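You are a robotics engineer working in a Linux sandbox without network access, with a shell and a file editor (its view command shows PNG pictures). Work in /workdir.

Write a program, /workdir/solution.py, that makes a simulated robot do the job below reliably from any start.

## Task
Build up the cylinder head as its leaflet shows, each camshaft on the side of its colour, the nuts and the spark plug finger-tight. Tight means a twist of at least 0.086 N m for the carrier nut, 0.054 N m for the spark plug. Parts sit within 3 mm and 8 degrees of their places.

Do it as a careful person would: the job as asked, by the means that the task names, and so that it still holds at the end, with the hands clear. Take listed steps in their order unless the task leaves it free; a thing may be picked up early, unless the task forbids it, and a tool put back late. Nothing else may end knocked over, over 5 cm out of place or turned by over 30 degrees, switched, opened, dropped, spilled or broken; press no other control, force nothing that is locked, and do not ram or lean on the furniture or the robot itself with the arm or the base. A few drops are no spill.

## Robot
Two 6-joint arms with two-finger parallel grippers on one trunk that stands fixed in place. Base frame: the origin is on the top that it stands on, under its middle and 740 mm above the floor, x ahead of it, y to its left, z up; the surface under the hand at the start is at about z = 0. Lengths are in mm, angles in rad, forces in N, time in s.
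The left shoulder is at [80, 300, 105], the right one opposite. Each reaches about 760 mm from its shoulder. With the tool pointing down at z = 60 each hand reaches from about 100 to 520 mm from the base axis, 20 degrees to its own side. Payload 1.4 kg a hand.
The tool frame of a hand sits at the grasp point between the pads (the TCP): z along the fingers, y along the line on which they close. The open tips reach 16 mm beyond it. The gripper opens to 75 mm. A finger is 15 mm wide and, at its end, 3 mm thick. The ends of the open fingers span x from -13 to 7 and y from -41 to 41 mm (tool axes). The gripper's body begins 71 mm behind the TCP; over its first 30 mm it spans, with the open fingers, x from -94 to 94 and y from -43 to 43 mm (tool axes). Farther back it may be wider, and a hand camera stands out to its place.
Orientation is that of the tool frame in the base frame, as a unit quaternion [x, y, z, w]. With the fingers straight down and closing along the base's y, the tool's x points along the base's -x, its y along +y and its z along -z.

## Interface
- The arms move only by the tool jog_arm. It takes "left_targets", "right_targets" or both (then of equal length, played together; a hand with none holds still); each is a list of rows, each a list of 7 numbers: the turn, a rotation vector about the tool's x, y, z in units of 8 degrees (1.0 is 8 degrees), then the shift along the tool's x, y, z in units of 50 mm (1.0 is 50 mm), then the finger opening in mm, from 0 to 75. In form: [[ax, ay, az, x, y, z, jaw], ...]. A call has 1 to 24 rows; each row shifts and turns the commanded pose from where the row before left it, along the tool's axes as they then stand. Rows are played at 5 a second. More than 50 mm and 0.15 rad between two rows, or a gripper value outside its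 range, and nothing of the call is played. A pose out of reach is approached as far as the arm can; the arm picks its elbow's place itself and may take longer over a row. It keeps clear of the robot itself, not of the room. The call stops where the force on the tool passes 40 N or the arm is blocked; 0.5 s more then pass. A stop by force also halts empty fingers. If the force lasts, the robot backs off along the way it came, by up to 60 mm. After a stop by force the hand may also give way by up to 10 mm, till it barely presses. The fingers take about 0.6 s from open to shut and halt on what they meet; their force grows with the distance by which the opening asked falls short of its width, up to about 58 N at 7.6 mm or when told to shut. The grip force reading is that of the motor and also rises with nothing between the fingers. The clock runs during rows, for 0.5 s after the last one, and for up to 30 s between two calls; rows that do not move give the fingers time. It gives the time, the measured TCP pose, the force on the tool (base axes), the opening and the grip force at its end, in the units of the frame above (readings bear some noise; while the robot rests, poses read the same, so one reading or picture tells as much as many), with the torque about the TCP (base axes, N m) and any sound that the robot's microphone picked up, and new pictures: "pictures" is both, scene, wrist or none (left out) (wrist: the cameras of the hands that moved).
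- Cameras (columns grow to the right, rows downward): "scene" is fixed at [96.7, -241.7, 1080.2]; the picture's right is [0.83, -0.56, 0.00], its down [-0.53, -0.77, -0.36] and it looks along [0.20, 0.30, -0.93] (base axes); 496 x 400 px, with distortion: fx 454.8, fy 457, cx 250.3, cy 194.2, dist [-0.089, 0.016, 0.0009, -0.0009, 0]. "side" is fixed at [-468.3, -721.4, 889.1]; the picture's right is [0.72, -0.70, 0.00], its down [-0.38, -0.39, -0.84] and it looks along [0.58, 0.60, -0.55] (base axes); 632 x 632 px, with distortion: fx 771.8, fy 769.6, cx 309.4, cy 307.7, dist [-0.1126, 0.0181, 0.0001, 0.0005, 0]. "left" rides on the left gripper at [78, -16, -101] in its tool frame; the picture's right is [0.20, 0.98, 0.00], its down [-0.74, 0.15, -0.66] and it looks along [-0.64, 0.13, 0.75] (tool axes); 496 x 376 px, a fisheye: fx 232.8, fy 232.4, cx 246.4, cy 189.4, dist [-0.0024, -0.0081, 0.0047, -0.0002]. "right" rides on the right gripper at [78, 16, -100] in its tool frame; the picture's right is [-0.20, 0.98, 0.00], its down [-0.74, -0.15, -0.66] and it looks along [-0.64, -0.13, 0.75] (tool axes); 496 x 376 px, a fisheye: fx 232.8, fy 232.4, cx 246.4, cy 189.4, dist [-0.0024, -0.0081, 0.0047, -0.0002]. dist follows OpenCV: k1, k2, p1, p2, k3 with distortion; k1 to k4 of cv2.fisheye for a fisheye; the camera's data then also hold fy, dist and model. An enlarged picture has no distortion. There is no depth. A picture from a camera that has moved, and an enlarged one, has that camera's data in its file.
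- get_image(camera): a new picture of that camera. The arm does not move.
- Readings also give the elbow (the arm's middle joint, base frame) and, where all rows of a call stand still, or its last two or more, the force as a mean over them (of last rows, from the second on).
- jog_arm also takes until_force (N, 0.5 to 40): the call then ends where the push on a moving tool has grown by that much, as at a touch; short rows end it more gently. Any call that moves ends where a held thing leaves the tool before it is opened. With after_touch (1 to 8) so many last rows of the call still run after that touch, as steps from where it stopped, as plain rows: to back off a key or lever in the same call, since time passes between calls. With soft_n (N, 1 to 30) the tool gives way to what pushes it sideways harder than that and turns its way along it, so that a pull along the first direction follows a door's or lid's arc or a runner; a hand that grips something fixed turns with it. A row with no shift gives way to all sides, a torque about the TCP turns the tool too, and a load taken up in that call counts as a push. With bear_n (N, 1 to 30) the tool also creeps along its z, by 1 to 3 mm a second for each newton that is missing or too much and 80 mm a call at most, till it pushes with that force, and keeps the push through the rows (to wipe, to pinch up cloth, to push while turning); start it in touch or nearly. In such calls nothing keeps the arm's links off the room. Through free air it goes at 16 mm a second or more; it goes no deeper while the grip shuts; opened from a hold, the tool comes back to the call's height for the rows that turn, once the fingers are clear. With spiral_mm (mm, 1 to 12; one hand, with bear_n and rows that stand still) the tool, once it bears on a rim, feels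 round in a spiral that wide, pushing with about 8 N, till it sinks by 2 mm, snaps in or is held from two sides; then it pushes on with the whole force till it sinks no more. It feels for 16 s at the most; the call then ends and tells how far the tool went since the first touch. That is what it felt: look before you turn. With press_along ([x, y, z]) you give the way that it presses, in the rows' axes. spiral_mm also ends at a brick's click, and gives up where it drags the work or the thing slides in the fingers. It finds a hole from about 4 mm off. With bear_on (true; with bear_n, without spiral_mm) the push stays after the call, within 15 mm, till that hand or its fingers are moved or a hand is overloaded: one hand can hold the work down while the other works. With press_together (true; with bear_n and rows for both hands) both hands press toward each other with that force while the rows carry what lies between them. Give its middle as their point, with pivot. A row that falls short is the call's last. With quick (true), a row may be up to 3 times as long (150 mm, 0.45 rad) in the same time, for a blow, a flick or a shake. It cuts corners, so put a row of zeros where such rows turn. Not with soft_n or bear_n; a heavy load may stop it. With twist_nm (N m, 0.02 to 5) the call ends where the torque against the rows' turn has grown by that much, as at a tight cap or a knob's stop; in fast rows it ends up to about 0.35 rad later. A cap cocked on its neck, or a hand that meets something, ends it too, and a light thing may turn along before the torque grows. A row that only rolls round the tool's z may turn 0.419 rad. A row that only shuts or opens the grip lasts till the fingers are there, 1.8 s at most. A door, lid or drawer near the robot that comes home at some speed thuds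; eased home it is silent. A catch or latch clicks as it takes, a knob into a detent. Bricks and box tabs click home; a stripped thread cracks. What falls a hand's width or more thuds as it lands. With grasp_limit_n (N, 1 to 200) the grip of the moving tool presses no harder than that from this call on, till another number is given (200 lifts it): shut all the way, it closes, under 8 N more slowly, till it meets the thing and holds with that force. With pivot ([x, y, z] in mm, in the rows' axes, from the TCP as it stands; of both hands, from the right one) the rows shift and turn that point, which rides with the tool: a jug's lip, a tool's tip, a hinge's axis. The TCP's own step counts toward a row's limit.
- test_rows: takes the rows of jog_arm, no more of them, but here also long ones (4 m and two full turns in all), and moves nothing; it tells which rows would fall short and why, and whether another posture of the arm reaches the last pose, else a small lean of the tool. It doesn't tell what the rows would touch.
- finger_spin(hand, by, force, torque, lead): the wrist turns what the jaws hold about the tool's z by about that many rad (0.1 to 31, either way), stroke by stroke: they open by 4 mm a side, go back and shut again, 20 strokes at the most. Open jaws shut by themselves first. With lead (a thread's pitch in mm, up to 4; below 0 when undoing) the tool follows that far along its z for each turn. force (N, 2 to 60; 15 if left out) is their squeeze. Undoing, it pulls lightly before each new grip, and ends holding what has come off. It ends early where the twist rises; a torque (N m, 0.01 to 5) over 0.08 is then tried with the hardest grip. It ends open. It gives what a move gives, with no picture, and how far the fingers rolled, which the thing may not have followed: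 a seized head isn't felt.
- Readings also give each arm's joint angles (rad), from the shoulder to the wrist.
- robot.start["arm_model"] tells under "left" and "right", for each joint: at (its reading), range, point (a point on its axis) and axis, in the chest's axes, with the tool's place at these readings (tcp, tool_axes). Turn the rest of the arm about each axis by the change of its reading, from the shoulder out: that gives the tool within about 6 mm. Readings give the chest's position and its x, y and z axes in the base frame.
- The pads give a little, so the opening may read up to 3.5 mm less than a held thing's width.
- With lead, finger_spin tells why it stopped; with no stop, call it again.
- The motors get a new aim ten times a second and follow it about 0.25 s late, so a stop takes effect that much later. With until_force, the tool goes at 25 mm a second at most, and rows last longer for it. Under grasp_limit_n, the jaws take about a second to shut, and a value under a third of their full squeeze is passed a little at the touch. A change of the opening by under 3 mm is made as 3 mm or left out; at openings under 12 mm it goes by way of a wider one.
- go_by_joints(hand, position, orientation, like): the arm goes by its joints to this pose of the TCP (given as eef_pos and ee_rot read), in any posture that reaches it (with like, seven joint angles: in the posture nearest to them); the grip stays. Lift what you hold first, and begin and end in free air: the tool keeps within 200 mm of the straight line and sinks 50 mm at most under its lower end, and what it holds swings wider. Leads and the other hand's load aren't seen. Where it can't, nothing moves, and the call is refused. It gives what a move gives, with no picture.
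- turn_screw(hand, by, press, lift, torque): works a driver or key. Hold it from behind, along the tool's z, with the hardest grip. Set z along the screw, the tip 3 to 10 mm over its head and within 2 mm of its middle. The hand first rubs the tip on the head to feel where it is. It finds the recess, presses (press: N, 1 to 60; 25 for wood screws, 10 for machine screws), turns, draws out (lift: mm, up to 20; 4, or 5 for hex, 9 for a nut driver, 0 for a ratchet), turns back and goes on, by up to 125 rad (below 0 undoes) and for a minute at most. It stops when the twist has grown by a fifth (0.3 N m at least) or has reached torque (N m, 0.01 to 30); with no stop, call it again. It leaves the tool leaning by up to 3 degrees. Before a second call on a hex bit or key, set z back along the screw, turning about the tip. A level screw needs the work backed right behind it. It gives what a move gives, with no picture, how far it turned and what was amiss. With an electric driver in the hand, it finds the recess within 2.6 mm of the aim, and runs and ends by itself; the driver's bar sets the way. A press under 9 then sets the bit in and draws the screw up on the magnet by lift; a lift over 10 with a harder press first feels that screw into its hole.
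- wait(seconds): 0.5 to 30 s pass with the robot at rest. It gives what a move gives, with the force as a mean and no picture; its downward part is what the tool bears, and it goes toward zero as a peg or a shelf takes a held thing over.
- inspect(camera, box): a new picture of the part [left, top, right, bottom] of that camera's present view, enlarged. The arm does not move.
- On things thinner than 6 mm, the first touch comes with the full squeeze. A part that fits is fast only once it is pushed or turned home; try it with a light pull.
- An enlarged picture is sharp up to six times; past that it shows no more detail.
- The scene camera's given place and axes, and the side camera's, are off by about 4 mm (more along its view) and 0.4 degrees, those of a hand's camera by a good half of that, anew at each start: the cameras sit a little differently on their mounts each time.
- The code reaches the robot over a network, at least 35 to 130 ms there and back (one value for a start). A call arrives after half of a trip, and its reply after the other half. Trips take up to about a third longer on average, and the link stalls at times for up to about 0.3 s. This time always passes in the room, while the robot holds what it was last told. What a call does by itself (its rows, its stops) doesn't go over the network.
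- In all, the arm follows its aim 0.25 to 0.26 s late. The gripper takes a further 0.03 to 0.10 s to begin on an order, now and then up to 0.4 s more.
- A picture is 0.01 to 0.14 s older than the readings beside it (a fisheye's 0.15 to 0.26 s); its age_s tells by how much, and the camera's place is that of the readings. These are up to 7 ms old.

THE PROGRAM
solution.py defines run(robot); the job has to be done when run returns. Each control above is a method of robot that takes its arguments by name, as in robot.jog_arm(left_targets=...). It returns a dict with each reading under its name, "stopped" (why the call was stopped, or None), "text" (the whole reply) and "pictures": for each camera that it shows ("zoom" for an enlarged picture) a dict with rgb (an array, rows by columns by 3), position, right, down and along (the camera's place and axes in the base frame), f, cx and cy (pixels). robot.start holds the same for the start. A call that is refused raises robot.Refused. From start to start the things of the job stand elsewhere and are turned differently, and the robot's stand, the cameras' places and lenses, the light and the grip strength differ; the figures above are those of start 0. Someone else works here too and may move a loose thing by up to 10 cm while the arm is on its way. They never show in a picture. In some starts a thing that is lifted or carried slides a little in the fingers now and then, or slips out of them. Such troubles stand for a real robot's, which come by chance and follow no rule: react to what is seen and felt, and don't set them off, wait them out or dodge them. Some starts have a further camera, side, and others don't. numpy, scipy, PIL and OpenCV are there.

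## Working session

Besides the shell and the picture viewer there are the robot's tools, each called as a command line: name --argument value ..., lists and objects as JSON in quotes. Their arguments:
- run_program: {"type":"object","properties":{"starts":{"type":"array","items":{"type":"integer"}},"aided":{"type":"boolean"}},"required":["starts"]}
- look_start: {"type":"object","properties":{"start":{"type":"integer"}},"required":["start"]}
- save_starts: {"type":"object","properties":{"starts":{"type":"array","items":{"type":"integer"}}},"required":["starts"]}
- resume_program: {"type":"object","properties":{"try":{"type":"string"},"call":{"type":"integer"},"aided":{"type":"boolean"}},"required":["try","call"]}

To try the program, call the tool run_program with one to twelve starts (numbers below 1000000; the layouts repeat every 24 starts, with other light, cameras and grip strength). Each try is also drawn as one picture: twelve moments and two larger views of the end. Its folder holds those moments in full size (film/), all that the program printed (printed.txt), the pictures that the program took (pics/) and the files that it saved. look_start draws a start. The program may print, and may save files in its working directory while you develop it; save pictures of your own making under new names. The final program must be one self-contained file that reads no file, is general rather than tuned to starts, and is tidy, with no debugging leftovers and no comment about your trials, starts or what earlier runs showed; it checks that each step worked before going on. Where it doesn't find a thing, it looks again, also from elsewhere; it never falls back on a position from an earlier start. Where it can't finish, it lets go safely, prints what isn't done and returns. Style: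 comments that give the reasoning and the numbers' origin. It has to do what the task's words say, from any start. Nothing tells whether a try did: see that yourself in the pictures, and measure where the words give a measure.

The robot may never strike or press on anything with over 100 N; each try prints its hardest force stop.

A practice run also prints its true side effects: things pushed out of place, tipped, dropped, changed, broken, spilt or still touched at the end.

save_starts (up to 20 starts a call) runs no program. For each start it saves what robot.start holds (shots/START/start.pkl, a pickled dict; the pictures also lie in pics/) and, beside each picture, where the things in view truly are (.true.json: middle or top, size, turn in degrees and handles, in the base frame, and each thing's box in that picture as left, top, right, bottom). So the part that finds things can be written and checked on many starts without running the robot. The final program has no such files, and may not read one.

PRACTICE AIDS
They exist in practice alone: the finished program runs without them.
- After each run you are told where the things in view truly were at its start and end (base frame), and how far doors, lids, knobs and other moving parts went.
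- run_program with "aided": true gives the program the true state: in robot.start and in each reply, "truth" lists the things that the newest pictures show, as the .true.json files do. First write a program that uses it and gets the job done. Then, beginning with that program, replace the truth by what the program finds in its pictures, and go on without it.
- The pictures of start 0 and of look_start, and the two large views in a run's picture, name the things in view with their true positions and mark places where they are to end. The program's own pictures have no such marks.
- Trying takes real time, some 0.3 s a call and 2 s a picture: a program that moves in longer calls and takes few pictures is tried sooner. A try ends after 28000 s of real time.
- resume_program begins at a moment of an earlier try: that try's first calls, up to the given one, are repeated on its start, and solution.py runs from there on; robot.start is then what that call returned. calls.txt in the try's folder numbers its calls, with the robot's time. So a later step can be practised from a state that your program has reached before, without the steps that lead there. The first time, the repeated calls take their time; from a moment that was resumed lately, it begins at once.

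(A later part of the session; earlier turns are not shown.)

run_program --starts '[0,2,5,7,8,9,11,14,15,16,17,20]' --aided true

```text
start 0: the program ran to its end; ended at 2400 s after 1184 calls; force stops 0; side effects: none; picture: runs/037_start0/film.png
truly, at the start (base frame, mm): blue inlet camshaft middle [490.0, 107.0, 18.0], turned -109.0 degrees; red exhaust camshaft middle [371.0, 313.0, 34.0], turned -95.0 degrees; bucket tappet middle [577.0, 384.0, 11.0], turned 123.0 degrees; bucket tappet middle [173.0, 110.0, 11.0], turned 6.0 degrees; bucket tappet middle [214.0, 401.0, 11.0], turned 178.0 degrees; bucket tappet middle [278.0, 384.0, 11.0], turned -106.0 degrees; dowel pin middle [321.0, -3.0, 12.0], turned -107.0 degrees; cam carrier middle [637.0, -156.0, 9.0], turned -88.0 degrees; dowel pin middle [255.0, -98.0, 12.0], turned -17.0 degrees; cam carrier middle [162.0, -38.0, 9.0], turned -27.0 degrees; carrier nut middle [162.0, -196.0, 6.0], turned -83.0 degrees; carrier nut middle [248.0, 128.0, 6.0], turned -142.0 degrees; carrier nut middle [407.0, -32.0, 6.0], turned -116.0 degrees; carrier nut middle [202.0, 233.0, 6.0], turned 136.0 degrees; spark plug middle [498.0, -82.0, 48.0], turned -101.0 degrees; double sliding gear middle [370.0, -330.0, 29.0], turned -90.0 degrees
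truly, at the end (base frame, mm): blue inlet camshaft middle [402.0, 138.0, 98.0], turned -90.0 degrees; red exhaust camshaft middle [328.0, 138.0, 98.0], turned -90.0 degrees; bucket tappet middle [327.0, 149.0, 73.0], turned 33.0 degrees; bucket tappet middle [403.0, 111.0, 73.0], turned 141.0 degrees; bucket tappet middle [327.0, 111.0, 73.0], turned -152.0 degrees; bucket tappet middle [403.0, 149.0, 73.0], turned 164.0 degrees; dowel pin middle [365.0, 78.0, 99.0], turned -46.0 degrees; cam carrier middle [365.0, 182.0, 107.0], turned 90.0 degrees; dowel pin middle [365.0, 182.0, 99.0], turned 14.0 degrees; cam carrier middle [365.0, 79.0, 107.0], turned 90.0 degrees; carrier nut middle [304.0, 78.0, 122.0], turned 3.0 degrees; carrier nut middle [304.0, 182.0, 122.0], turned -116.0 degrees; carrier nut middle [426.0, 78.0, 122.0], turned -116.0 degrees; carrier nut middle [426.0, 182.0, 122.0], turned 113.0 degrees; spark plug middle [365.0, 130.0, 99.0], turned -28.0 degrees
END ok 15 calls 1184 real 1589 cpu 149

start 2: the program ran to its end; ended at 1195 s after 668 calls; force stops 0; side effects: none; picture: runs/037_start2/film.png
truly, at the start (base frame, mm): blue inlet camshaft middle [353.0, 529.0, 34.0], turned -92.0 degrees; red exhaust camshaft middle [269.0, 532.0, 34.0], turned -92.0 degrees; bucket tappet middle [446.0, 319.0, 11.0], turned 4.0 degrees; bucket tappet middle [199.0, 478.0, 11.0], turned -165.0 degrees; bucket tappet middle [158.0, 535.0, 11.0], turned -59.0 degrees; bucket tappet middle [435.0, 543.0, 11.0], turned -24.0 degrees; dowel pin middle [333.0, 407.0, 22.0], turned -141.0 degrees; cam carrier middle [161.0, 372.0, 9.0], turned 173.0 degrees; dowel pin middle [442.0, 205.0, 12.0], turned -92.0 degrees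; cam carrier middle [328.0, 233.0, 9.0], turned -90.0 degrees; carrier nut middle [189.0, 236.0, 6.0], turned -136.0 degrees; carrier nut middle [311.0, 95.0, 6.0], turned 51.0 degrees; carrier nut middle [269.0, 156.0, 6.0], turned -64.0 degrees; carrier nut middle [184.0, 95.0, 6.0], turned -34.0 degrees; spark plug middle [402.0, 88.0, 48.0], turned -111.0 degrees; gearbox mainshaft middle [315.0, -250.0, 104.0], turned -90.0 degrees
truly, at the end (base frame, mm): blue inlet camshaft middle [352.0, 339.0, 98.0], turned -90.0 degrees; red exhaust camshaft middle [276.0, 337.0, 98.0], turned -90.0 degrees; bucket tappet middle [353.0, 311.0, 73.0], turned 109.0 degrees; bucket tappet middle [353.0, 349.0, 73.0], turned 44.0 degrees; bucket tappet middle [277.0, 311.0, 73.0], turned -106.0 degrees; bucket tappet middle [277.0, 349.0, 73.0], turned -84.0 degrees; dowel pin middle [315.0, 382.0, 99.0], turned 38.0 degrees; cam carrier middle [315.0, 278.0, 107.0], turned 90.0 degrees; dowel pin middle [315.0, 278.0, 99.0], turned -62.0 degrees; cam carrier middle [328.0, 233.0, 9.0], turned -90.0 degrees; carrier nut middle [189.0, 236.0, 6.0], turned -136.0 degrees; carrier nut middle [311.0, 95.0, 6.0], turned 51.0 degrees; carrier nut middle [269.0, 156.0, 6.0], turned -64.0 degrees; carrier nut middle [184.0, 95.0, 6.0], turned -34.0 degrees; spark plug middle [315.0, 330.0, 99.0], turned -14.0 degrees; end cover middle [245.0, -610.0, 14.0], turned -90.0 degrees
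END FAIL the carrier could not be fitted 10 calls 668 real 1010 cpu 129

start 5: the program ran to its end; ended at 949 s after 437 calls; force stops 0; side effects: none; picture: runs/037_start5/film.png
truly, at the start (base frame, mm): blue inlet camshaft middle [400.0, 419.0, 34.0], turned -91.0 degrees; red exhaust camshaft middle [180.0, 300.0, 18.0], turned -97.0 degrees; bucket tappet middle [213.0, 415.0, 11.0], turned -138.0 degrees; bucket tappet middle [476.0, 492.0, 11.0], turned 79.0 degrees; bucket tappet middle [453.0, 163.0, 11.0], turned -118.0 degrees; bucket tappet middle [242.0, 472.0, 11.0], turned 172.0 degrees; dowel pin middle [470.0, 318.0, 12.0], turned 66.0 degrees; cam carrier middle [215.0, 77.0, 9.0], turned -85.0 degrees; dowel pin middle [151.0, 203.0, 12.0], turned 153.0 degrees; cam carrier middle [46.0, 130.0, 9.0], turned 55.0 degrees; carrier nut middle [458.0, 94.0, 6.0], turned 88.0 degrees; carrier nut middle [394.0, 87.0, 6.0], turned 30.0 degrees; carrier nut middle [178.0, 159.0, 6.0], turned -13.0 degrees; carrier nut middle [340.0, 47.0, 6.0], turned 35.0 degrees; spark plug middle [459.0, -29.0, 48.0], turned -97.0 degrees; bronze bush middle [405.0, -238.0, 20.0], turned -90.0 degrees
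truly, at the end (base frame, mm): blue inlet camshaft middle [400.0, 419.0, 34.0], turned -91.0 degrees; red exhaust camshaft middle [180.0, 300.0, 18.0], turned -97.0 degrees; bucket tappet middle [353.0, 250.0, 73.0], turned 87.0 degrees; bucket tappet middle [277.0, 249.0, 73.0], turned 34.0 degrees; bucket tappet middle [353.0, 211.0, 73.0], turned -43.0 degrees; bucket tappet middle [276.0, 211.0, 73.0], turned 82.0 degrees; dowel pin middle [470.0, 318.0, 12.0], turned 66.0 degrees; cam carrier middle [215.0, 77.0, 9.0], turned -85.0 degrees; dowel pin middle [151.0, 203.0, 12.0], turned 153.0 degrees; cam carrier middle [46.0, 130.0, 9.0], turned 55.0 degrees; carrier nut middle [458.0, 94.0, 6.0], turned 88.0 degrees; carrier nut middle [394.0, 87.0, 6.0], turned 30.0 degrees; carrier nut middle [178.0, 159.0, 6.0], turned -13.0 degrees; carrier nut middle [340.0, 47.0, 6.0], turned 35.0 degrees; spark plug middle [459.0, -29.0, 48.0], turned -97.0 degrees; thrust collar middle [410.0, -115.0, 22.0], turned -90.0 degrees
END FAIL no spark plug is to be found 4 calls 437 real 1100 cpu 307

start 7: the program ran to its end; ended at 2910 s after 1578 calls; force stops 0; side effects: none; picture: runs/037_start7/film.png
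truly, at the start (base frame, mm): blue inlet camshaft middle [493.0, 71.0, 18.0], turned 104.0 degrees; red exhaust camshaft middle [398.0, 259.0, 34.0], turned -89.0 degrees; bucket tappet middle [231.0, 222.0, 11.0], turned -71.0 degrees; bucket tappet middle [251.0, 356.0, 11.0], turned -137.0 degrees; bucket tappet middle [315.0, 214.0, 11.0], turned -86.0 degrees; bucket tappet middle [282.0, 268.0, 11.0], turned -176.0 degrees; dowel pin middle [560.0, -204.0, 12.0], turned -165.0 degrees; cam carrier middle [158.0, 45.0, 9.0], turned -8.0 degrees; dowel pin middle [253.0, -185.0, 12.0], turned 96.0 degrees; cam carrier middle [353.0, -119.0, 9.0], turned -67.0 degrees; carrier nut middle [374.0, -33.0, 6.0], turned -54.0 degrees; carrier nut middle [515.0, -48.0, 6.0], turned 28.0 degrees; carrier nut middle [533.0, 89.0, 6.0], turned -1.0 degrees; carrier nut middle [154.0, -62.0, 6.0], turned -132.0 degrees; spark plug middle [473.0, -172.0, 48.0], turned -83.0 degrees; large golden gear middle [377.0, -285.0, 19.0], turned -90.0 degrees
truly, at the end (base frame, mm): blue inlet camshaft middle [404.0, 87.0, 98.0], turned -90.0 degrees; red exhaust camshaft middle [326.0, 88.0, 98.0], turned -90.0 degrees; bucket tappet middle [327.0, 61.0, 73.0], turned -11.0 degrees; bucket tappet middle [327.0, 99.0, 73.0], turned 148.0 degrees; bucket tappet middle [403.0, 61.0, 73.0], turned -11.0 degrees; bucket tappet middle [403.0, 99.0, 73.0], turned 108.0 degrees; dowel pin middle [365.0, 132.0, 99.0], turned -151.0 degrees; cam carrier middle [365.0, 132.0, 107.0], turned 90.0 degrees; cam carrier middle [365.0, 27.0, 107.0], turned -90.0 degrees; carrier nut middle [426.0, 28.0, 122.0], turned -72.0 degrees; carrier nut middle [426.0, 132.0, 122.0], turned 63.0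 degrees; carrier nut middle [304.0, 132.0, 122.0], turned 64.0 degrees; carrier nut middle [304.0, 28.0, 122.0], turned -87.0 degrees; spark plug middle [365.0, 80.0, 99.0], turned -32.0 degrees
END ok 15 calls 1578 real 1861 cpu 200

start 8: the program ran to its end; ended at 2355 s after 1304 calls; force stops 0; side effects: none; picture: runs/037_start8/film.png
truly, at the start (base frame, mm): blue inlet camshaft middle [408.0, 583.0, 34.0], turned -91.0 degrees; red exhaust camshaft middle [142.0, 580.0, 18.0], turned -123.0 degrees; bucket tappet middle [129.0, 415.0, 11.0], turned -154.0 degrees; bucket tappet middle [532.0, 572.0, 11.0], turned 158.0 degrees; bucket tappet middle [486.0, 642.0, 11.0], turned 162.0 degrees; bucket tappet middle [248.0, 385.0, 11.0], turned 170.0 degrees; dowel pin middle [267.0, 134.0, 12.0], turned 27.0 degrees; cam carrier middle [384.0, 229.0, 9.0], turned 112.0 degrees; dowel pin middle [414.0, 477.0, 12.0], turned 97.0 degrees; cam carrier middle [161.0, 182.0, 9.0], turned 156.0 degrees; carrier nut middle [568.0, 97.0, 6.0], turned 92.0 degrees; carrier nut middle [536.0, 148.0, 6.0], turned -67.0 degrees; carrier nut middle [423.0, 139.0, 6.0], turned 51.0 degrees; carrier nut middle [243.0, 283.0, 6.0], turned -54.0 degrees; spark plug middle [487.0, 142.0, 48.0], turned -90.0 degrees; gearbox mainshaft middle [365.0, -200.0, 104.0], turned -90.0 degrees
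truly, at the end (base frame, mm): blue inlet camshaft middle [403.0, 388.0, 98.0], turned -90.0 degrees; red exhaust camshaft middle [327.0, 389.0, 98.0], turned -90.0 degrees; bucket tappet middle [327.0, 361.0, 73.0], turned 176.0 degrees; bucket tappet middle [403.0, 361.0, 73.0], turned 173.0 degrees; bucket tappet middle [403.0, 399.0, 73.0], turned -152.0 degrees; bucket tappet middle [327.0, 398.0, 73.0], turned 92.0 degrees; dowel pin middle [365.0, 432.0, 99.0], turned 56.0 degrees; cam carrier middle [365.0, 329.0, 107.0], turned 90.0 degrees; dowel pin middle [365.0, 328.0, 99.0], turned 142.0 degrees; cam carrier middle [366.0, 432.0, 107.0], turned -90.0 degrees; carrier nut middle [426.0, 432.0, 122.0], turned 155.0 degrees; carrier nut middle [304.0, 432.0, 122.0], turned -25.0 degrees; carrier nut middle [426.0, 328.0, 122.0], turned 115.0 degrees; carrier nut middle [449.0, 238.0, 7.0], turned 84.0 degrees; spark plug middle [365.0, 380.0, 99.0], turned -44.0 degrees; camshaft rest middle [366.0, 575.0, 16.0], turned -91.0 degrees
END FAIL no nut is to be found 14 calls 1304 real 1610 cpu 179

start 9: the program ran to its end; ended at 2605 s after 1378 calls; force stops 0; side effects: none; picture: runs/037_start9/film.png
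truly, at the start (base frame, mm): blue inlet camshaft middle [452.0, 285.0, 34.0], turned -90.0 degrees; red exhaust camshaft middle [368.0, 285.0, 34.0], turned -90.0 degrees; bucket tappet middle [313.0, 243.0, 11.0], turned -104.0 degrees; bucket tappet middle [536.0, 183.0, 11.0], turned 98.0 degrees; bucket tappet middle [128.0, 242.0, 11.0], turned 97.0 degrees; bucket tappet middle [515.0, 336.0, 11.0], turned 86.0 degrees; dowel pin middle [236.0, 129.0, 12.0], turned -93.0 degrees; cam carrier middle [318.0, -116.0, 9.0], turned 133.0 degrees; dowel pin middle [515.0, 24.0, 12.0], turned 154.0 degrees; cam carrier middle [267.0, 226.0, 9.0], turned 176.0 degrees; carrier nut middle [269.0, -24.0, 6.0], turned 0.0 degrees; carrier nut middle [522.0, -8.0, 6.0], turned 1.0 degrees; carrier nut middle [157.0, 78.0, 6.0], turned 109.0 degrees; carrier nut middle [547.0, -192.0, 6.0], turned 139.0 degrees; spark plug middle [426.0, -123.0, 48.0], turned -101.0 degrees; large golden gear middle [377.0, -285.0, 19.0], turned -90.0 degrees
truly, at the end (base frame, mm): blue inlet camshaft middle [403.0, 88.0, 98.0], turned -90.0 degrees; red exhaust camshaft middle [326.0, 89.0, 98.0], turned -90.0 degrees; bucket tappet middle [403.0, 99.0, 73.0], turned 166.0 degrees; bucket tappet middle [403.0, 61.0, 73.0], turned 39.0 degrees; bucket tappet middle [327.0, 61.0, 73.0], turned 156.0 degrees; bucket tappet middle [327.0, 99.0, 73.0], turned -5.0 degrees; dowel pin middle [365.0, 132.0, 99.0], turned -35.0 degrees; cam carrier middle [365.0, 27.0, 107.0], turned -90.0 degrees; dowel pin middle [365.0, 28.0, 99.0], turned -116.0 degrees; cam carrier middle [365.0, 132.0, 107.0], turned -90.0 degrees; carrier nut middle [304.0, 28.0, 122.0], turned 64.0 degrees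; carrier nut middle [426.0, 28.0, 122.0], turned 3.0 degrees; carrier nut middle [304.0, 132.0, 122.0], turned -175.0 degrees; carrier nut middle [426.0, 132.0, 122.0], turned 123.0 degrees; spark plug middle [365.0, 80.0, 99.0], turned -30.0 degrees
END ok 15 calls 1378 real 1696 cpu 175

start 11: the program ran to its end; ended at 979 s after 567 calls; force stops 0; side effects: none; picture: runs/037_start11/film.png
truly, at the start (base frame, mm): blue inlet camshaft middle [457.0, 310.0, 34.0], turned -88.0 degrees; red exhaust camshaft middle [373.0, 307.0, 34.0], turned -88.0 degrees; bucket tappet middle [275.0, 223.0, 11.0], turned 75.0 degrees; bucket tappet middle [384.0, -64.0, 11.0], turned 23.0 degrees; bucket tappet middle [157.0, 254.0, 11.0], turned -13.0 degrees; bucket tappet middle [195.0, 0.0, 11.0], turned -1.0 degrees; dowel pin middle [207.0, -81.0, 12.0], turned 60.0 degrees; cam carrier middle [285.0, -121.0, 9.0], turned -96.0 degrees; dowel pin middle [489.0, 71.0, 12.0], turned -125.0 degrees; cam carrier middle [152.0, 98.0, 9.0], turned 145.0 degrees; carrier nut middle [253.0, -28.0, 6.0], turned -61.0 degrees; carrier nut middle [511.0, -193.0, 6.0], turned 24.0 degrees; carrier nut middle [375.0, -188.0, 6.0], turned 84.0 degrees; carrier nut middle [391.0, -137.0, 6.0], turned -137.0 degrees; spark plug middle [458.0, -114.0, 48.0], turned -82.0 degrees; camshaft rest middle [415.0, 300.0, 16.0], turned -88.0 degrees
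truly, at the end (base frame, mm): blue inlet camshaft middle [402.0, 87.0, 98.0], turned -90.0 degrees; red exhaust camshaft middle [328.0, 88.0, 98.0], turned -90.0 degrees; bucket tappet middle [403.0, 99.0, 73.0], turned -1.0 degrees; bucket tappet middle [403.0, 61.0, 73.0], turned -68.0 degrees; bucket tappet middle [327.0, 99.0, 73.0], turned -149.0 degrees; bucket tappet middle [327.0, 62.0, 73.0], turned 29.0 degrees; dowel pin middle [365.0, 132.0, 99.0], turned 74.0 degrees; cam carrier middle [365.0, 28.0, 107.0], turned -90.0 degrees; dowel pin middle [365.0, 28.0, 99.0], turned -35.0 degrees; cam carrier middle [152.0, 98.0, 9.0], turned 145.0 degrees; carrier nut middle [253.0, -28.0, 6.0], turned -61.0 degrees; carrier nut middle [511.0, -193.0, 6.0], turned 24.0 degrees; carrier nut middle [375.0, -188.0, 6.0], turned 84.0 degrees; carrier nut middle [391.0, -137.0, 6.0], turned -137.0 degrees; spark plug middle [365.0, 80.0, 99.0], turned -29.0 degrees
END FAIL the carrier could not be fitted 10 calls 567 real 898 cpu 113

start 14: the program ran to its end; ended at 970 s after 572 calls; force stops 0; side effects: none; picture: runs/037_start14/film.png
truly, at the start (base frame, mm): blue inlet camshaft middle [479.0, 290.0, 34.0], turned -85.0 degrees; red exhaust camshaft middle [215.0, 167.0, 18.0], turned -160.0 degrees; bucket tappet middle [257.0, 341.0, 11.0], turned 47.0 degrees; bucket tappet middle [524.0, 80.0, 11.0], turned 171.0 degrees; bucket tappet middle [316.0, 299.0, 11.0], turned -76.0 degrees; bucket tappet middle [262.0, 251.0, 11.0], turned 137.0 degrees; dowel pin middle [494.0, 169.0, 12.0], turned -53.0 degrees; cam carrier middle [165.0, 33.0, 9.0], turned 86.0 degrees; dowel pin middle [258.0, -92.0, 12.0], turned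 146.0 degrees; cam carrier middle [462.0, -210.0, 9.0], turned 98.0 degrees; carrier nut middle [158.0, -195.0, 6.0], turned -52.0 degrees; carrier nut middle [327.0, -57.0, 6.0], turned -141.0 degrees; carrier nut middle [306.0, -98.0, 6.0], turned 168.0 degrees; carrier nut middle [375.0, -43.0, 6.0], turned 114.0 degrees; spark plug middle [450.0, -131.0, 48.0], turned -110.0 degrees; large golden gear middle [377.0, -285.0, 19.0], turned -90.0 degrees
truly, at the end (base frame, mm): blue inlet camshaft middle [402.0, 88.0, 98.0], turned -90.0 degrees; red exhaust camshaft middle [327.0, 89.0, 98.0], turned -90.0 degrees; bucket tappet middle [327.0, 99.0, 73.0], turned -27.0 degrees; bucket tappet middle [403.0, 61.0, 73.0], turned 171.0 degrees; bucket tappet middle [327.0, 61.0, 73.0], turned -120.0 degrees; bucket tappet middle [403.0, 99.0, 73.0], turned 122.0 degrees; dowel pin middle [365.0, 132.0, 99.0], turned -53.0 degrees; cam carrier middle [365.0, 28.0, 107.0], turned 90.0 degrees; dowel pin middle [365.0, 28.0, 99.0], turned -153.0 degrees; cam carrier middle [462.0, -210.0, 9.0], turned 98.0 degrees; carrier nut middle [158.0, -195.0, 6.0], turned -52.0 degrees; carrier nut middle [327.0, -57.0, 6.0], turned -141.0 degrees; carrier nut middle [306.0, -98.0, 6.0], turned 168.0 degrees; carrier nut middle [375.0, -43.0, 6.0], turned 114.0 degrees; spark plug middle [365.0, 80.0, 99.0], turned -28.0 degrees
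END FAIL the carrier could not be fitted 10 calls 572 real 894 cpu 108

start 15: the program ran to its end; ended at 2186 s after 1099 calls; force stops 0; side effects: none; picture: runs/037_start15/film.png
truly, at the start (base frame, mm): blue inlet camshaft middle [447.0, 353.0, 34.0], turned -87.0 degrees; red exhaust camshaft middle [131.0, 102.0, 18.0], turned 2.0 degrees; bucket tappet middle [524.0, 374.0, 11.0], turned -137.0 degrees; bucket tappet middle [235.0, 109.0, 11.0], turned 104.0 degrees; bucket tappet middle [248.0, 253.0, 11.0], turned -3.0 degrees; bucket tappet middle [518.0, 131.0, 11.0], turned 63.0 degrees; dowel pin middle [313.0, -96.0, 12.0], turned -133.0 degrees; cam carrier middle [440.0, -22.0, 9.0], turned 88.0 degrees; dowel pin middle [498.0, 91.0, 12.0], turned -116.0 degrees; cam carrier middle [138.0, -101.0, 9.0], turned -140.0 degrees; carrier nut middle [260.0, -71.0, 6.0], turned -55.0 degrees; carrier nut middle [232.0, 171.0, 6.0], turned 69.0 degrees; carrier nut middle [301.0, -37.0, 6.0], turned 106.0 degrees; carrier nut middle [330.0, -145.0, 6.0], turned 50.0 degrees; spark plug middle [469.0, -147.0, 48.0], turned -92.0 degrees; double sliding gear middle [370.0, -330.0, 29.0], turned -90.0 degrees
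truly, at the end (base frame, mm): blue inlet camshaft middle [404.0, 138.0, 98.0], turned -90.0 degrees; red exhaust camshaft middle [326.0, 139.0, 98.0], turned -90.0 degrees; bucket tappet middle [327.0, 149.0, 73.0], turned 163.0 degrees; bucket tappet middle [403.0, 149.0, 73.0], turned 104.0 degrees; bucket tappet middle [327.0, 111.0, 73.0], turned -49.0 degrees; bucket tappet middle [403.0, 111.0, 73.0], turned 62.0 degrees; dowel pin middle [365.0, 182.0, 99.0], turned -74.0 degrees; cam carrier middle [365.0, 79.0, 107.0], turned 90.0 degrees; dowel pin middle [365.0, 78.0, 99.0], turned -131.0 degrees; cam carrier middle [365.0, 182.0, 107.0], turned -90.0 degrees; carrier nut middle [426.0, 182.0, 122.0], turned -5.0 degrees; carrier nut middle [304.0, 182.0, 122.0], turned -176.0 degrees; carrier nut middle [426.0, 78.0, 122.0], turned -176.0 degrees; carrier nut middle [304.0, 78.0, 122.0], turned 124.0 degrees; spark plug middle [365.0, 130.0, 99.0], turned -15.0 degrees
END ok 15 calls 1099 real 1513 cpu 139

start 16: the program ran to its end; ended at 2480 s after 1265 calls; force stops 0; side effects: none; picture: runs/037_start16/film.png
truly, at the start (base frame, mm): blue inlet camshaft middle [470.0, 258.0, 34.0], turned -118.0 degrees; red exhaust camshaft middle [192.0, 76.0, 18.0], turned -56.0 degrees; bucket tappet middle [516.0, 12.0, 11.0], turned 135.0 degrees; bucket tappet middle [227.0, 288.0, 11.0], turned 89.0 degrees; bucket tappet middle [202.0, 349.0, 11.0], turned 27.0 degrees; bucket tappet middle [195.0, 198.0, 11.0], turned 121.0 degrees; dowel pin middle [369.0, -201.0, 12.0], turned -114.0 degrees; cam carrier middle [328.0, -65.0, 9.0], turned 95.0 degrees; dowel pin middle [206.0, -30.0, 12.0], turned 170.0 degrees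; cam carrier middle [299.0, -147.0, 9.0], turned -75.0 degrees; carrier nut middle [87.0, -31.0, 6.0], turned -72.0 degrees; carrier nut middle [217.0, -82.0, 6.0], turned -160.0 degrees; carrier nut middle [124.0, -80.0, 6.0], turned -115.0 degrees; carrier nut middle [174.0, -162.0, 6.0], turned -79.0 degrees; spark plug middle [462.0, -149.0, 48.0], turned -89.0 degrees; large golden gear middle [377.0, -285.0, 19.0], turned -90.0 degrees
truly, at the end (base frame, mm): blue inlet camshaft middle [403.0, 87.0, 98.0], turned -90.0 degrees; red exhaust camshaft middle [327.0, 88.0, 98.0], turned -90.0 degrees; bucket tappet middle [403.0, 61.0, 73.0], turned 121.0 degrees; bucket tappet middle [327.0, 61.0, 73.0], turned 75.0 degrees; bucket tappet middle [327.0, 99.0, 73.0], turned -48.0 degrees; bucket tappet middle [403.0, 100.0, 73.0], turned 31.0 degrees; dowel pin middle [365.0, 132.0, 99.0], turned -112.0 degrees; cam carrier middle [365.0, 27.0, 107.0], turned 90.0 degrees; dowel pin middle [365.0, 28.0, 99.0], turned -113.0 degrees; cam carrier middle [365.0, 132.0, 107.0], turned -90.0 degrees; carrier nut middle [426.0, 132.0, 122.0], turned 63.0 degrees; carrier nut middle [426.0, 28.0, 122.0], turned -137.0 degrees; carrier nut middle [304.0, 132.0, 122.0], turned 5.0 degrees; carrier nut middle [304.0, 28.0, 122.0], turned -11.0 degrees; spark plug middle [365.0, 80.0, 99.0], turned -35.0 degrees
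END ok 15 calls 1265 real 1619 cpu 146

start 17: the program ran to its end; ended at 2096 s after 1016 calls; force stops 0; side effects: none; picture: runs/037_start17/film.png
truly, at the start (base frame, mm): blue inlet camshaft middle [424.0, 604.0, 34.0], turned -93.0 degrees; red exhaust camshaft middle [340.0, 609.0, 34.0], turned -93.0 degrees; bucket tappet middle [493.0, 499.0, 11.0], turned -158.0 degrees; bucket tappet middle [292.0, 208.0, 11.0], turned 75.0 degrees; bucket tappet middle [123.0, 559.0, 11.0], turned -126.0 degrees; bucket tappet middle [327.0, 483.0, 11.0], turned 76.0 degrees; dowel pin middle [201.0, 347.0, 12.0], turned 29.0 degrees; cam carrier middle [188.0, 432.0, 9.0], turned 95.0 degrees; cam carrier middle [399.0, 218.0, 9.0], turned -38.0 degrees; carrier nut middle [191.0, 127.0, 6.0], turned -124.0 degrees; carrier nut middle [280.0, 253.0, 6.0], turned 82.0 degrees; carrier nut middle [503.0, 340.0, 6.0], turned 0.0 degrees; carrier nut middle [257.0, 368.0, 6.0], turned 50.0 degrees; spark plug middle [499.0, 208.0, 48.0], turned -88.0 degrees; gearbox mainshaft middle [365.0, -200.0, 104.0], turned -90.0 degrees; black gear middle [377.0, -415.0, 19.0], turned -90.0 degrees
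truly, at the end (base frame, mm): blue inlet camshaft middle [402.0, 388.0, 98.0], turned -90.0 degrees; red exhaust camshaft middle [328.0, 389.0, 98.0], turned -90.0 degrees; bucket tappet middle [403.0, 399.0, 73.0], turned 126.0 degrees; bucket tappet middle [327.0, 361.0, 73.0], turned 121.0 degrees; bucket tappet middle [327.0, 399.0, 73.0], turned 99.0 degrees; bucket tappet middle [403.0, 361.0, 73.0], turned 105.0 degrees; dowel pin middle [365.0, 328.0, 99.0], turned -1.0 degrees; cam carrier middle [365.0, 431.0, 107.0], turned 90.0 degrees; cam carrier middle [365.0, 328.0, 107.0], turned -90.0 degrees; carrier nut middle [304.0, 328.0, 122.0], turned -25.0 degrees; carrier nut middle [426.0, 432.0, 122.0], turned 154.0 degrees; carrier nut middle [426.0, 328.0, 122.0], turned 19.0 degrees; carrier nut middle [304.0, 432.0, 122.0], turned 49.0 degrees; spark plug middle [365.0, 380.0, 99.0], turned 1.0 degrees; end cover middle [295.0, -560.0, 14.0], turned -90.0 degrees
END ok 15 calls 1016 real 1460 cpu 140

start 20: the program ran to its end; ended at 2202 s after 1061 calls; force stops 0; side effects: none; picture: runs/037_start20/film.png
truly, at the start (base frame, mm): blue inlet camshaft middle [408.0, 588.0, 34.0], turned -93.0 degrees; red exhaust camshaft middle [324.0, 591.0, 34.0], turned -93.0 degrees; bucket tappet middle [149.0, 650.0, 11.0], turned -118.0 degrees; bucket tappet middle [166.0, 573.0, 11.0], turned 164.0 degrees; bucket tappet middle [262.0, 511.0, 11.0], turned 74.0 degrees; bucket tappet middle [231.0, 404.0, 11.0], turned 39.0 degrees; dowel pin middle [474.0, 118.0, 12.0], turned -26.0 degrees; cam carrier middle [524.0, 415.0, 9.0], turned -10.0 degrees; dowel pin middle [435.0, 166.0, 12.0], turned 126.0 degrees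; cam carrier middle [204.0, 222.0, 9.0], turned 37.0 degrees; carrier nut middle [326.0, 86.0, 6.0], turned 93.0 degrees; carrier nut middle [327.0, 203.0, 6.0], turned 101.0 degrees; carrier nut middle [438.0, 222.0, 6.0], turned -146.0 degrees; carrier nut middle [296.0, 131.0, 6.0], turned -21.0 degrees; spark plug middle [498.0, 178.0, 48.0], turned -90.0 degrees; gearbox mainshaft middle [365.0, -200.0, 104.0], turned -90.0 degrees
truly, at the end (base frame, mm): blue inlet camshaft middle [402.0, 389.0, 98.0], turned -90.0 degrees; red exhaust camshaft middle [327.0, 387.0, 98.0], turned -90.0 degrees; bucket tappet middle [327.0, 399.0, 73.0], turned -149.0 degrees; bucket tappet middle [326.0, 361.0, 73.0], turned 164.0 degrees; bucket tappet middle [403.0, 400.0, 73.0], turned -32.0 degrees; bucket tappet middle [403.0, 361.0, 73.0], turned 39.0 degrees; dowel pin middle [365.0, 432.0, 99.0], turned -11.0 degrees; cam carrier middle [365.0, 328.0, 107.0], turned -90.0 degrees; dowel pin middle [365.0, 328.0, 99.0], turned 156.0 degrees; cam carrier middle [365.0, 432.0, 107.0], turned 90.0 degrees; carrier nut middle [304.0, 328.0, 122.0], turned -131.0 degrees; carrier nut middle [304.0, 432.0, 122.0], turned 154.0 degrees; carrier nut middle [426.0, 328.0, 122.0], turned -72.0 degrees; carrier nut middle [426.0, 432.0, 122.0], turned 49.0 degrees; spark plug middle [365.0, 380.0, 99.0], turned -1.0 degrees
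END ok 15 calls 1061 real 1456 cpu 122
```

```bash
cd /workdir/w; for s in 0 2 5 7 8 9 11 14 15 16 17 20; do echo "== $s $(grep FINAL ../runs/037_start$s/log.txt | sed 's/ inlet camshaft//;s/ exhaust camshaft//') $(grep SURVEY ../runs/037_start$s/log.txt | cut -c1-200)"; grep -E "TROUBLE|STOPPED|REFUSED" ../runs/037_start$s/log.txt | cut -d' ' -f2- | cut -c1-110 | sort | uniq -c | sort -rn | head -6; done
```

```text
== 0 1184 FINAL {'blue': (6,), 'red': (5,)} 60 SURVEY 0 err [-2.  5.] max 3 [' rest 0.74', 'stand 0.66'] missed []
      2 TROUBLE the fingers landed on something by the nut
== 2 668 FINAL {'blue': (3,), 'red': (4,)} 77 SURVEY 2 err [  5. -12.] max 6 [' rest 0.74', 'stand 0.71'] missed [('el pin', 333, 407, 22)]
     33 TROUBLE no hand can take the carrier where it lies
== 5 437 FINAL {} 100 SURVEY 5 err [-4. 12.] max 4 ['stand 0.86', ' rest 0.59'] missed [('mshaft', 400, 419, 34), ('k plug', 459, -29, 48)]
== 7 1578 FINAL {'blue': (6,), 'red': (4,)} 61 SURVEY 7 err [ 3. -1.] max 2 [' rest 0.81', 'stand 0.72'] missed []
      7 TROUBLE the nut did not go in
== 8 1304 FINAL {'blue': (0,), 'red': (3,)} 47 SURVEY 8 err [-2. -1.] max 3 [' rest 0.76', 'stand 0.70'] missed []
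      4 TROUBLE the spark plug did not go in
      1 TROUBLE the tappet is not where it was
      1 TROUBLE the nut is not where it was
== 9 1378 FINAL {'blue': (3,), 'red': (3,)} 61 SURVEY 9 err [-15.  -7.] max 2 [' rest 0.76', 'stand 0.68'] missed []
      3 TROUBLE the nut did not go in
      2 TROUBLE the nut is not where it was
      1 TROUBLE the fingers lost the nut
== 11 567 FINAL {'blue': (3,), 'red': (5,)} 65 SURVEY 11 err [ 2. 11.] max 2 [' rest 0.74', 'FALSE carrier [ 657. -286.    9.] 0.74', 'stand 0.65'] missed [('arrier', 152, 98, 9)]
     30 TROUBLE no hand can take the carrier where it lies
== 14 572 FINAL {'blue': (3,), 'red': (4,)} 59 SURVEY 14 err [ 7. -0.] max 1 [' rest 0.78', 'stand 0.77'] missed []
     30 TROUBLE no hand can take the carrier where it lies
== 15 1099 FINAL {'blue': (5,), 'red': (3,)} 61 SURVEY 15 err [ 4. -2.] max 4 [' rest 0.77', 'stand 0.64'] missed []
== 16 1265 FINAL {'blue': (5,), 'red': (3,)} 62 SURVEY 16 err [-3.  8.] max 3 [' rest 0.77', 'stand 0.72'] missed []
      1 TROUBLE the fingers landed on something by the dowel
== 17 1016 FINAL {'blue': (3,), 'red': (5,)} 37 SURVEY 17 err [ 2. -1.] max 2 [' rest 0.73', 'stand 0.71', 'FALSE tappet [428. 533.  11.] 0.52', 'FALSE dowel [518. 436.  12.] 0.87'] missed [('tappet', 123, 559, 11)]
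      1 TROUBLE the tappet is not where it was
      1 TROUBLE the nut did not screw home
== 20 1061 FINAL {'blue': (3,), 'red': (5,)} 38 SURVEY 20 err [  6. -12.] max 4 [' rest 0.79', 'stand 0.75'] missed []
```

```bash
cd /workdir/w; cat lg.sh; grep -nE "found|spare|head s|look|cal " ../runs/037_start5/log.txt | cut -c1-120 | head -60; ls ../runs/037_start5/dbg | head -40 | tr '\n' ' '
```

```text
#!/bin/bash
# lg.sh run from to [exclude regex]
awk -v a=$2 -v b=$3 '$1>=a && $1<=b' /workdir/runs/$1/log.txt | grep -v -E "${4:-loose|resid|  head|SNAP|best|turn }" | sed -E 's/ +/ /g' | cut -c1-${W:-150}
1:10 head scene 0.80 [311.2 241.7] 0.12 0.23
3:21  found camshaft red [176. 313. 18.] 0.56 0.69
4:21  found carrier  [211. 88. 9.] 0.83 1.00
5:21  found tappet  [450. 175. 11.] 0.94 0.56
6:21  found tappet  [472. 505. 11.] 0.85 1.00
7:21  found tappet  [238. 485. 11.] 0.83 0.61
8:21  found nut  [454. 106. 6.] 0.67 1.00
9:21  found nut  [173. 169. 5.] 0.66 1.00
10:21  found nut  [389. 97. 5.] 0.65 1.00
11:21  found nut  [336. 57. 5.] 0.62 1.00
12:21  found dowel brass [466. 330. 12.] 0.84 0.99
13:21  found dowel brass [147. 214. 12.] 0.79 1.00
14:26  cal right True 0.89 [0.6 -18.9 -1.6 0.5 3.1 -2.2]
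16:29  cal right True 0.88 [-1.8 0.7 -0.6 0. 0.2 0.1]
18:32  cal right True 0.88 [1.2 -1.6 -1.1 -0.2 0. -0.2]
20:35  cal right True 0.87 [-0.2 2.2 1.2 0.3 0.2 -0.1]
22:38  cal right True 0.89 [0.3 0.4 0.7 0. -0.1 0.1]
25:47  cal left True 0.88 [-12.1 2.7 -3.4 -0.4 1.9 -4.1]
27:50  cal left True 0.90 [-1.9 1.1 0. 0.1 0.3 -0. ]
29:53  cal left True 0.89 [-0.1 -0.7 0.2 -0.3 0.1 0. ]
31:56  cal left True 0.78 [2. -0.8 1.3 -0.1 -0.2 0.2]
33:59  cal left True 0.90 [-0.2 0.4 -0. 0.1 0.1 -0.1]
36:63  look left [151. 481. 12.] 65.02
37:63  found tappet  [206. 425. 11.] 0.71 1.00
38:66  look left [377. 354. 11.] 52.00
39:70  look left [457. -45. 10.] 46.50
40:70  found plug stand  [465. 58. 12.] 0.86 0.59
41:73  look left [87. 178. 11.] 38.18
42:73  found carrier  [43. 143. 9.] 0.81 1.00
43:76  look left [252. -24. 11.] 20.15
44:80  look left [538. 510. 11.] 15.72
45:83  look left [132. 403. 11.] 10.31
46:87  look left [565. -51. 10.] 8.76
47:90  look left [435. 344. 11.] 7.55
48:90  found camshaft rest  [353. 423. 10.] 0.59 0.98
49:94  look left [89. 105. 11.] 6.48
50:97  look left [332. -24. 11.] 6.34
51:100  look left [577. 2. 10.] 5.24
165:258  look left [171. 507. 12.] 5.03
166:262  look left [252. -24. 11.] 4.37
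167:265  look left [352. -24. 11.] 3.15
168:268  look left [540. 67. 11.] 3.05
169:271  look left [126. 327. 11.] 2.76
170:275  look left [542. 519. 11.] 2.39
171:292  look left [252. -24. 11.] 2.19
172:295  look left [545. 50. 11.] 1.81
173:299  look left [376. -47. 11.] 1.79
174:302  look left [428. 287. 11.] 1.59
175:305  look left [231. 403. 11.] 1.27
176:308  look left [252. -24. 11.] 1.21
177:311  look left [545. 50. 11.] 1.08
178:314  look left [376. -47. 11.] 0.97
179:317  look left [538. 510. 11.] 0.82
180:320  look left [126. 327. 11.] 0.73
181:324  look left [252. -24. 11.] 0.69
182:342  look left [545. 50. 11.] 0.65
183:345  look left [352. -24. 11.] 0.55
184:348  look left [480. 464. 11.] 0.47
185:348  found camshaft blue [397. 432. 23.] 0.41 0.88
186:351  look left [250. 386. 11.] 0.44
0011_leaflet.jpg 0026_cal.jpg 0029_cal.jpg 0032_cal.jpg 0035_cal.jpg 0038_cal.jpg 0047_cal.jpg 0050_cal.jpg 0053_cal.jpg 0056_cal.jpg 0059_cal.jpg 0063_find.jpg 0066_find.jpg 0070_find.jpg 0073_find.jpg 0076_find.jpg 0080_find.jpg 0083_find.jpg 0087_find.jpg 0090_find.jpg 0094_find.jpg 0097_find.jpg 0100_find.jpg 0103_part.jpg 0106_part.jpg 0115_held.jpg 0119_head.jpg 0120_held.jpg 0129_head.jpg 0131_head.jpg 0140_head.jpg 0141_part.jpg 0146_part.jpg 0149_part.jpg 0153_held.jpg 0157_head.jpg 0158_held.jpg 0164_head.jpg 0169_head.jpg 0178_head.jpg 
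```

```bash
cd /workdir; cat src/25_models.py
```

```text
# ---------------------------------------------------------------------------
# The kit, measured from enlarged pictures. The head's frame lies on the table
# under the spark plug, x toward the INLET label, y toward the sprockets.
# ---------------------------------------------------------------------------
PLATE_HALF, PLATE_TOP, DECK_TOP = 88.0, 10.0, 60.0
VALVE_X, VALVE_Y, GUIDE_TOP, VALVE_TOP = 38.0, 19.0, 75.0, 79.3
BOSS_TOP = 73.0
WALL_Y, WALL_TOP = 52.0, 98.0
STUD_X, STUD_TOP = 61.0, 129.0
LOBE_BASE, LOBE_NOSE, LOBE_RISE = 13.55, 6.05, 13.9     # two radii, and how far their centres are apart
SIGNS = (-1, 1)


def head_shape():
    s = Shape(3.0)
    s.solids.append(Solid([(a * x, b * y, z) for a in SIGNS for b in SIGNS for z in (0, PLATE_TOP)
                           for x, y in ((PLATE_HALF, 82), (82, PLATE_HALF))]))
    s.box((-73, -62, 0), (73, 62, DECK_TOP))
    s.cylinder(np.eye(4), 12.8, DECK_TOP, BOSS_TOP, (False, True))
    s.arc(shift(z=BOSS_TOP), 5.3)
    saddle = 10.35
    for a in SIGNS:
        s.line((a * PLATE_HALF, -78, 9.4), (a * PLATE_HALF, 78, 9.4))
        s.line((-78, a * PLATE_HALF, 9.4), (78, a * PLATE_HALF, 9.4))
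        s.line(*[(a * x, y, DECK_TOP) for x, y in ((59, -25), (59, 25), (71, 25), (71, -25), (59, -25))])
        y0, y1 = a * WALL_Y - 8, a * WALL_Y + 8
        s.arc(shift(0, a * WALL_Y, WALL_TOP), 5.45)
        s.box((-71, y0, DECK_TOP), (71, y1, WALL_TOP - saddle))
        for x0, x1 in ((-71, -VALVE_X - saddle), (saddle - VALVE_X, VALVE_X - saddle), (VALVE_X + saddle, 71)):
            s.box((x0, y0, DECK_TOP), (x1, y1, WALL_TOP))
            s.line(*[(x, y, WALL_TOP) for x, y in ((x0, y0), (x1, y0), (x1, y1), (x0, y1), (x0, y0))])
        for b in SIGNS:
            s.prism(shift(b * 77, a * 77), 7.5, PLATE_TOP, 16, 6)
            s.cylinder(shift(b * STUD_X, a * WALL_Y), 3.85, WALL_TOP, STUD_TOP, (False, True))
            for y in (y0, y1):
                s.arc(shift(b * VALVE_X, y, WALL_TOP) @ rot_x(np.pi / 2), saddle, np.pi, 2 * np.pi)
            valve = shift(b * VALVE_X, a * VALVE_Y)
            s.cylinder(valve, 17.3, DECK_TOP, GUIDE_TOP, (False, True))
            s.arc(valve @ shift(z=GUIDE_TOP), 13.4)
            s.cylinder(valve, 9.45, VALVE_TOP - 3, VALVE_TOP, (False, True))
    return s


def tappet_shape(spacing):
    """Origin under the open end."""
    s = Shape(spacing)
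    s.cylinder(np.eye(4), 13.0, 0, 21.4)
    s.arc(shift(z=22), 12.5)
    return s


def dowel_shape(spacing):
    s = Shape(spacing)
    s.cylinder(np.eye(4), 5.0, 1.0, 22.8)
    for z in (0, 24):
        s.arc(shift(z=z), 3.8)
    s.prism(np.eye(4), 3.7, 0, 24)
    return s


def nut_shape(spacing):
    """Origin under the flange, two corners of the hexagon on x."""
    s = Shape(spacing)
    s.cylinder(np.eye(4), 8.1, 0, 1.6)
    s.extrusion(np.eye(4), polygon(7.4, 6), 1.6, 10.4)
    s.arc(shift(z=11), 4.85)
    return s


def plug_shape(spacing):
    """Origin at the end of the thread. The hexagon may stand any way, so it has no edges here."""
    s = Shape(spacing)
    s.cylinder(np.eye(4), 4.95, 0, 12.2, (True, False))
    s.cylinder(np.eye(4), 7.5, 12.2, 21.7, (True, False))
    s.prism(np.eye(4), 9.1, 21.7, 30.5)
    s.prism(np.eye(4), 5.3, 30.5, 65)
    s.cylinder(np.eye(4), 5.3, 35, 61, (False, False))
    for z in (39.75, 41.65):                     # the green ring
        s.arc(shift(z=z), 5.42)
    s.cylinder(np.eye(4), 3.0, 65.6, 72.6, (True, False))
    s.arc(shift(z=73), 2.6)
    return s


def carrier_shape(spacing):
    """Origin under the dowel hole, x along the bar."""
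    s = Shape(spacing)
    length, width, top, saddle = 69.7, 7.92, 18.0, 10.4
    s.box((-length, -width, 0), (length, width, top))
    s.line(*[(a * length, b * width, top) for a, b in ((1, 1), (1, -1), (-1, -1), (-1, 1), (1, 1))])
    s.arc(shift(z=top), 5.55)
    for a in SIGNS:
        s.arc(shift(a * STUD_X, 0, top), 4.65)
        s.line((a * length, -width, 0), (a * length, width, 0))
        for x in (9.0, 52.4):                    # where the machined pads end
            s.line(*[(a * x, b * width, z) for b, z in ((-1, 0), (-1, top), (1, top), (1, 0))])
        for y in (-width, width):
            s.arc(shift(a * VALVE_X, y) @ rot_x(np.pi / 2), saddle, 0, np.pi)
            s.line((a * length, y, 0), (a * (VALVE_X + saddle), y, 0))
            s.line((0, y, 0), (a * (VALVE_X - saddle), y, 0))
    return s


def camshaft_shape(spacing, any_roll=False):
    """Origin midway between the journals, y toward the sprocket, z toward the lobes' noses.

    With any_roll it has only those edges that stay as it rolls about its axis.
    """
    s = Shape(spacing)
    axis = rot_x(-np.pi / 2) @ rot_z(-np.pi / 2)
    for radius, y0, y1 in ((8.1, -63.3, 70.3), (9.8, -60.7, -42.7), (8.4, -5.6, 5.9),
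                           (12.35, 40.8, 42.5), (9.85, 43.4, 60.8), (12.35, 61.9, 63.6)):
        s.cylinder(axis, radius, y0, y1)
    base, nose, rise = LOBE_BASE, LOBE_NOSE, LOBE_RISE
    flank = np.arccos((base - nose) / rise)
    lobe = [(base * np.cos(a), base * np.sin(a)) for a in np.linspace(flank, 2 * np.pi - flank, 14)]
    lobe += [(rise + nose * np.cos(a), nose * np.sin(a)) for a in np.linspace(-flank, flank, 7)]
    for y in (-VALVE_Y, VALVE_Y):
        s.cylinder(axis, base, y - 6, y + 6.3, (any_roll, any_roll))
        if not any_roll:
            s.extrusion(axis, lobe, y - 6, y + 6.3, uprights=False)
    s.prism(axis, 7.5, 75.4, 80.4)
    if any_roll:
        s.cylinder(axis, 24.0, 70.3, 75.4)
        return s
    s.prism(axis, 25.5, 70.3, 75.4, 26)
    for y in (70.3, 75.4):
        for a, b in polygon(14.8, 4, np.pi / 4):
            s.arc(axis @ shift(a, b, y), 3.9)
        for tooth, side in itertools.product(range(26), SIGNS):
            s.line(*apply(axis @ rot_z(np.pi / 2 + tooth * np.pi / 13), [(22.4, side * 1.9, y), (25.9, side * 0.5, y)]))
    bolt = apply(axis, [(a, b, 80.4) for a, b in polygon(6.9, 6, np.pi / 2)])
    s.line(*bolt, bolt[0])
    return s


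def rectangle(half_x, half_y):
    return [(-half_x, -half_y), (half_x, -half_y), (half_x, half_y), (-half_x, half_y)]


def rack_shape(spacing):
    """The camshafts' rest: a plate with four V-blocks."""
    s = Shape(spacing)
    s.extrusion(np.eye(4), rectangle(66, 66), 0, 6, uprights=False)
    for a, b, c in itertools.product(SIGNS, repeat=3):
        s.extrusion(shift(a * 42, b * 52) @ rot_x(np.pi / 2),
                    [(0, 6), (c * 17, 6), (c * 17, 31), (c * 11, 31), (0, 19.5)], -6, 6)
    return s


def stand_shape(spacing):
    """The spark plug's stand: two plates with three bosses."""
    s = Shape(spacing)
    s.extrusion(np.eye(4), rectangle(56, 19), 0, 6, uprights=False)
    s.extrusion(np.eye(4), rectangle(52, 15), 6, 11, uprights=False)
    for x in (-38, 0, 38):
        s.cylinder(shift(x), 11.6, 11, 23, (False, True))
        s.arc(shift(x, 0, 23), 5.4)
    return s


# The fingers are flat blades. Each row is a height (tool z), how far the blade reaches back
# there (tool x) and its thickness; the front edge stays at x = 6.6.
TIP_Z, BLADE_FRONT = 15.5, 6.6
TIPS = np.array([0, 0, TIP_Z])
BLADE = ((TIP_Z, -6.5, 2.4), (-10, -28.5, 6.9), (-31, -52, 15.5), (-46, -82, 22), (-62, -94, 23))


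@lru_cache(maxsize=None)
def hand_shape(gap):
    """The gripper at an opening, in its tool frame."""
    s = Shape(1.5)
    for side in SIGNS:
        def place(x, out, z):
            return x, side * (gap / 2 + out), z
        for rows in zip(BLADE, BLADE[1:]):
            s.solids.append(Solid([place(x, out, z) for z, back, thick in rows
                                   for x in (back, BLADE_FRONT) for out in (0, thick)]))
        s.line(place(6.7, 2.13, 14.8), place(6.7, 6.5, -8.2))
        s.line(place(6.7, 9.15, -17.2), place(6.7, 18.95, -39.2))
        s.line(place(-5, 0, TIP_Z), place(5, 0, TIP_Z))
        s.line(place(-6.7, 0, 14.8), place(-25.3, 0, -9.2))
    s.box((-96, -44, -101), (10, 44, -60))
    s.box((-80, -36, -260), (-8, 36, -101))
    return s


@lru_cache(maxsize=None)
def camera_solid(name):
    """The hand's camera and its stalk, which stand out on the tool's +x side."""
    y = -16 if name == "left" else 16
    cube = [(78 + a, y + b, -105 + c) for a in (-18, 18) for b in (-18, 18) for c in (-18, 18)]
    return Solid(cube + [(-20, b, c) for b in (-10, 10) for c in (-101, -125)])
```

```bash
cd /workdir/w; ls ../runs/037_start5/pics | head -40 | tr '\n' ' '; cat mont.py; D=../runs/037_start5/dbg; python3 mont.py /tmp/m.jpg 3 0.8 $D/0066_find.jpg $D/0070_find.jpg $D/0090_find.jpg $D/0083_find.jpg $D/0348_find.jpg $D/0080_find.jpg
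```

```text
000_left.json 000_left.png 000_right.json 000_right.png 000_scene.json 000_scene.png 000_side.json 000_side.png 011_scene.json 011_scene.png 012_zoom.json 012_zoom.png 013_zoom.json 013_zoom.png 014_zoom.json 014_zoom.png 015_zoom.json 015_zoom.png 016_zoom.json 016_zoom.png 017_zoom.json 017_zoom.png 018_zoom.json 018_zoom.png 019_zoom.json 019_zoom.png 020_zoom.json 020_zoom.png 021_zoom.json 021_zoom.png 022_zoom.json 022_zoom.png 023_zoom.json 023_zoom.png 029_zoom.json 029_zoom.png 030_zoom.json 030_zoom.png 033_zoom.json 033_zoom.png import cv2, numpy as np, sys
def mont(ims, cols, scale=1.0, labels=None):
    ims=[cv2.resize(i,None,fx=scale,fy=scale,interpolation=cv2.INTER_CUBIC if scale>1 else cv2.INTER_AREA) if scale!=1 else i.copy() for i in ims]
    h=max(i.shape[0] for i in ims); w=max(i.shape[1] for i in ims)
    rows=(len(ims)+cols-1)//cols
    out=np.zeros((rows*h,cols*w,3),np.uint8)
    for k,i in enumerate(ims):
        if i.ndim==2: i=cv2.cvtColor(i,cv2.COLOR_GRAY2BGR)
        if labels: cv2.putText(i,str(labels[k]),(3,16),0,0.5,(0,255,255),1)
        out[k//cols*h:k//cols*h+i.shape[0],k%cols*w:k%cols*w+i.shape[1]]=i
    return out
if __name__=='__main__':
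    out=sys.argv[1]; cols=int(sys.argv[2]); sc=float(sys.argv[3]); fs=sys.argv[4:]
    cv2.imwrite(out,mont([cv2.imread(f) for f in fs],cols,sc,[f.split('/')[-1][:-4] for f in fs]))
```

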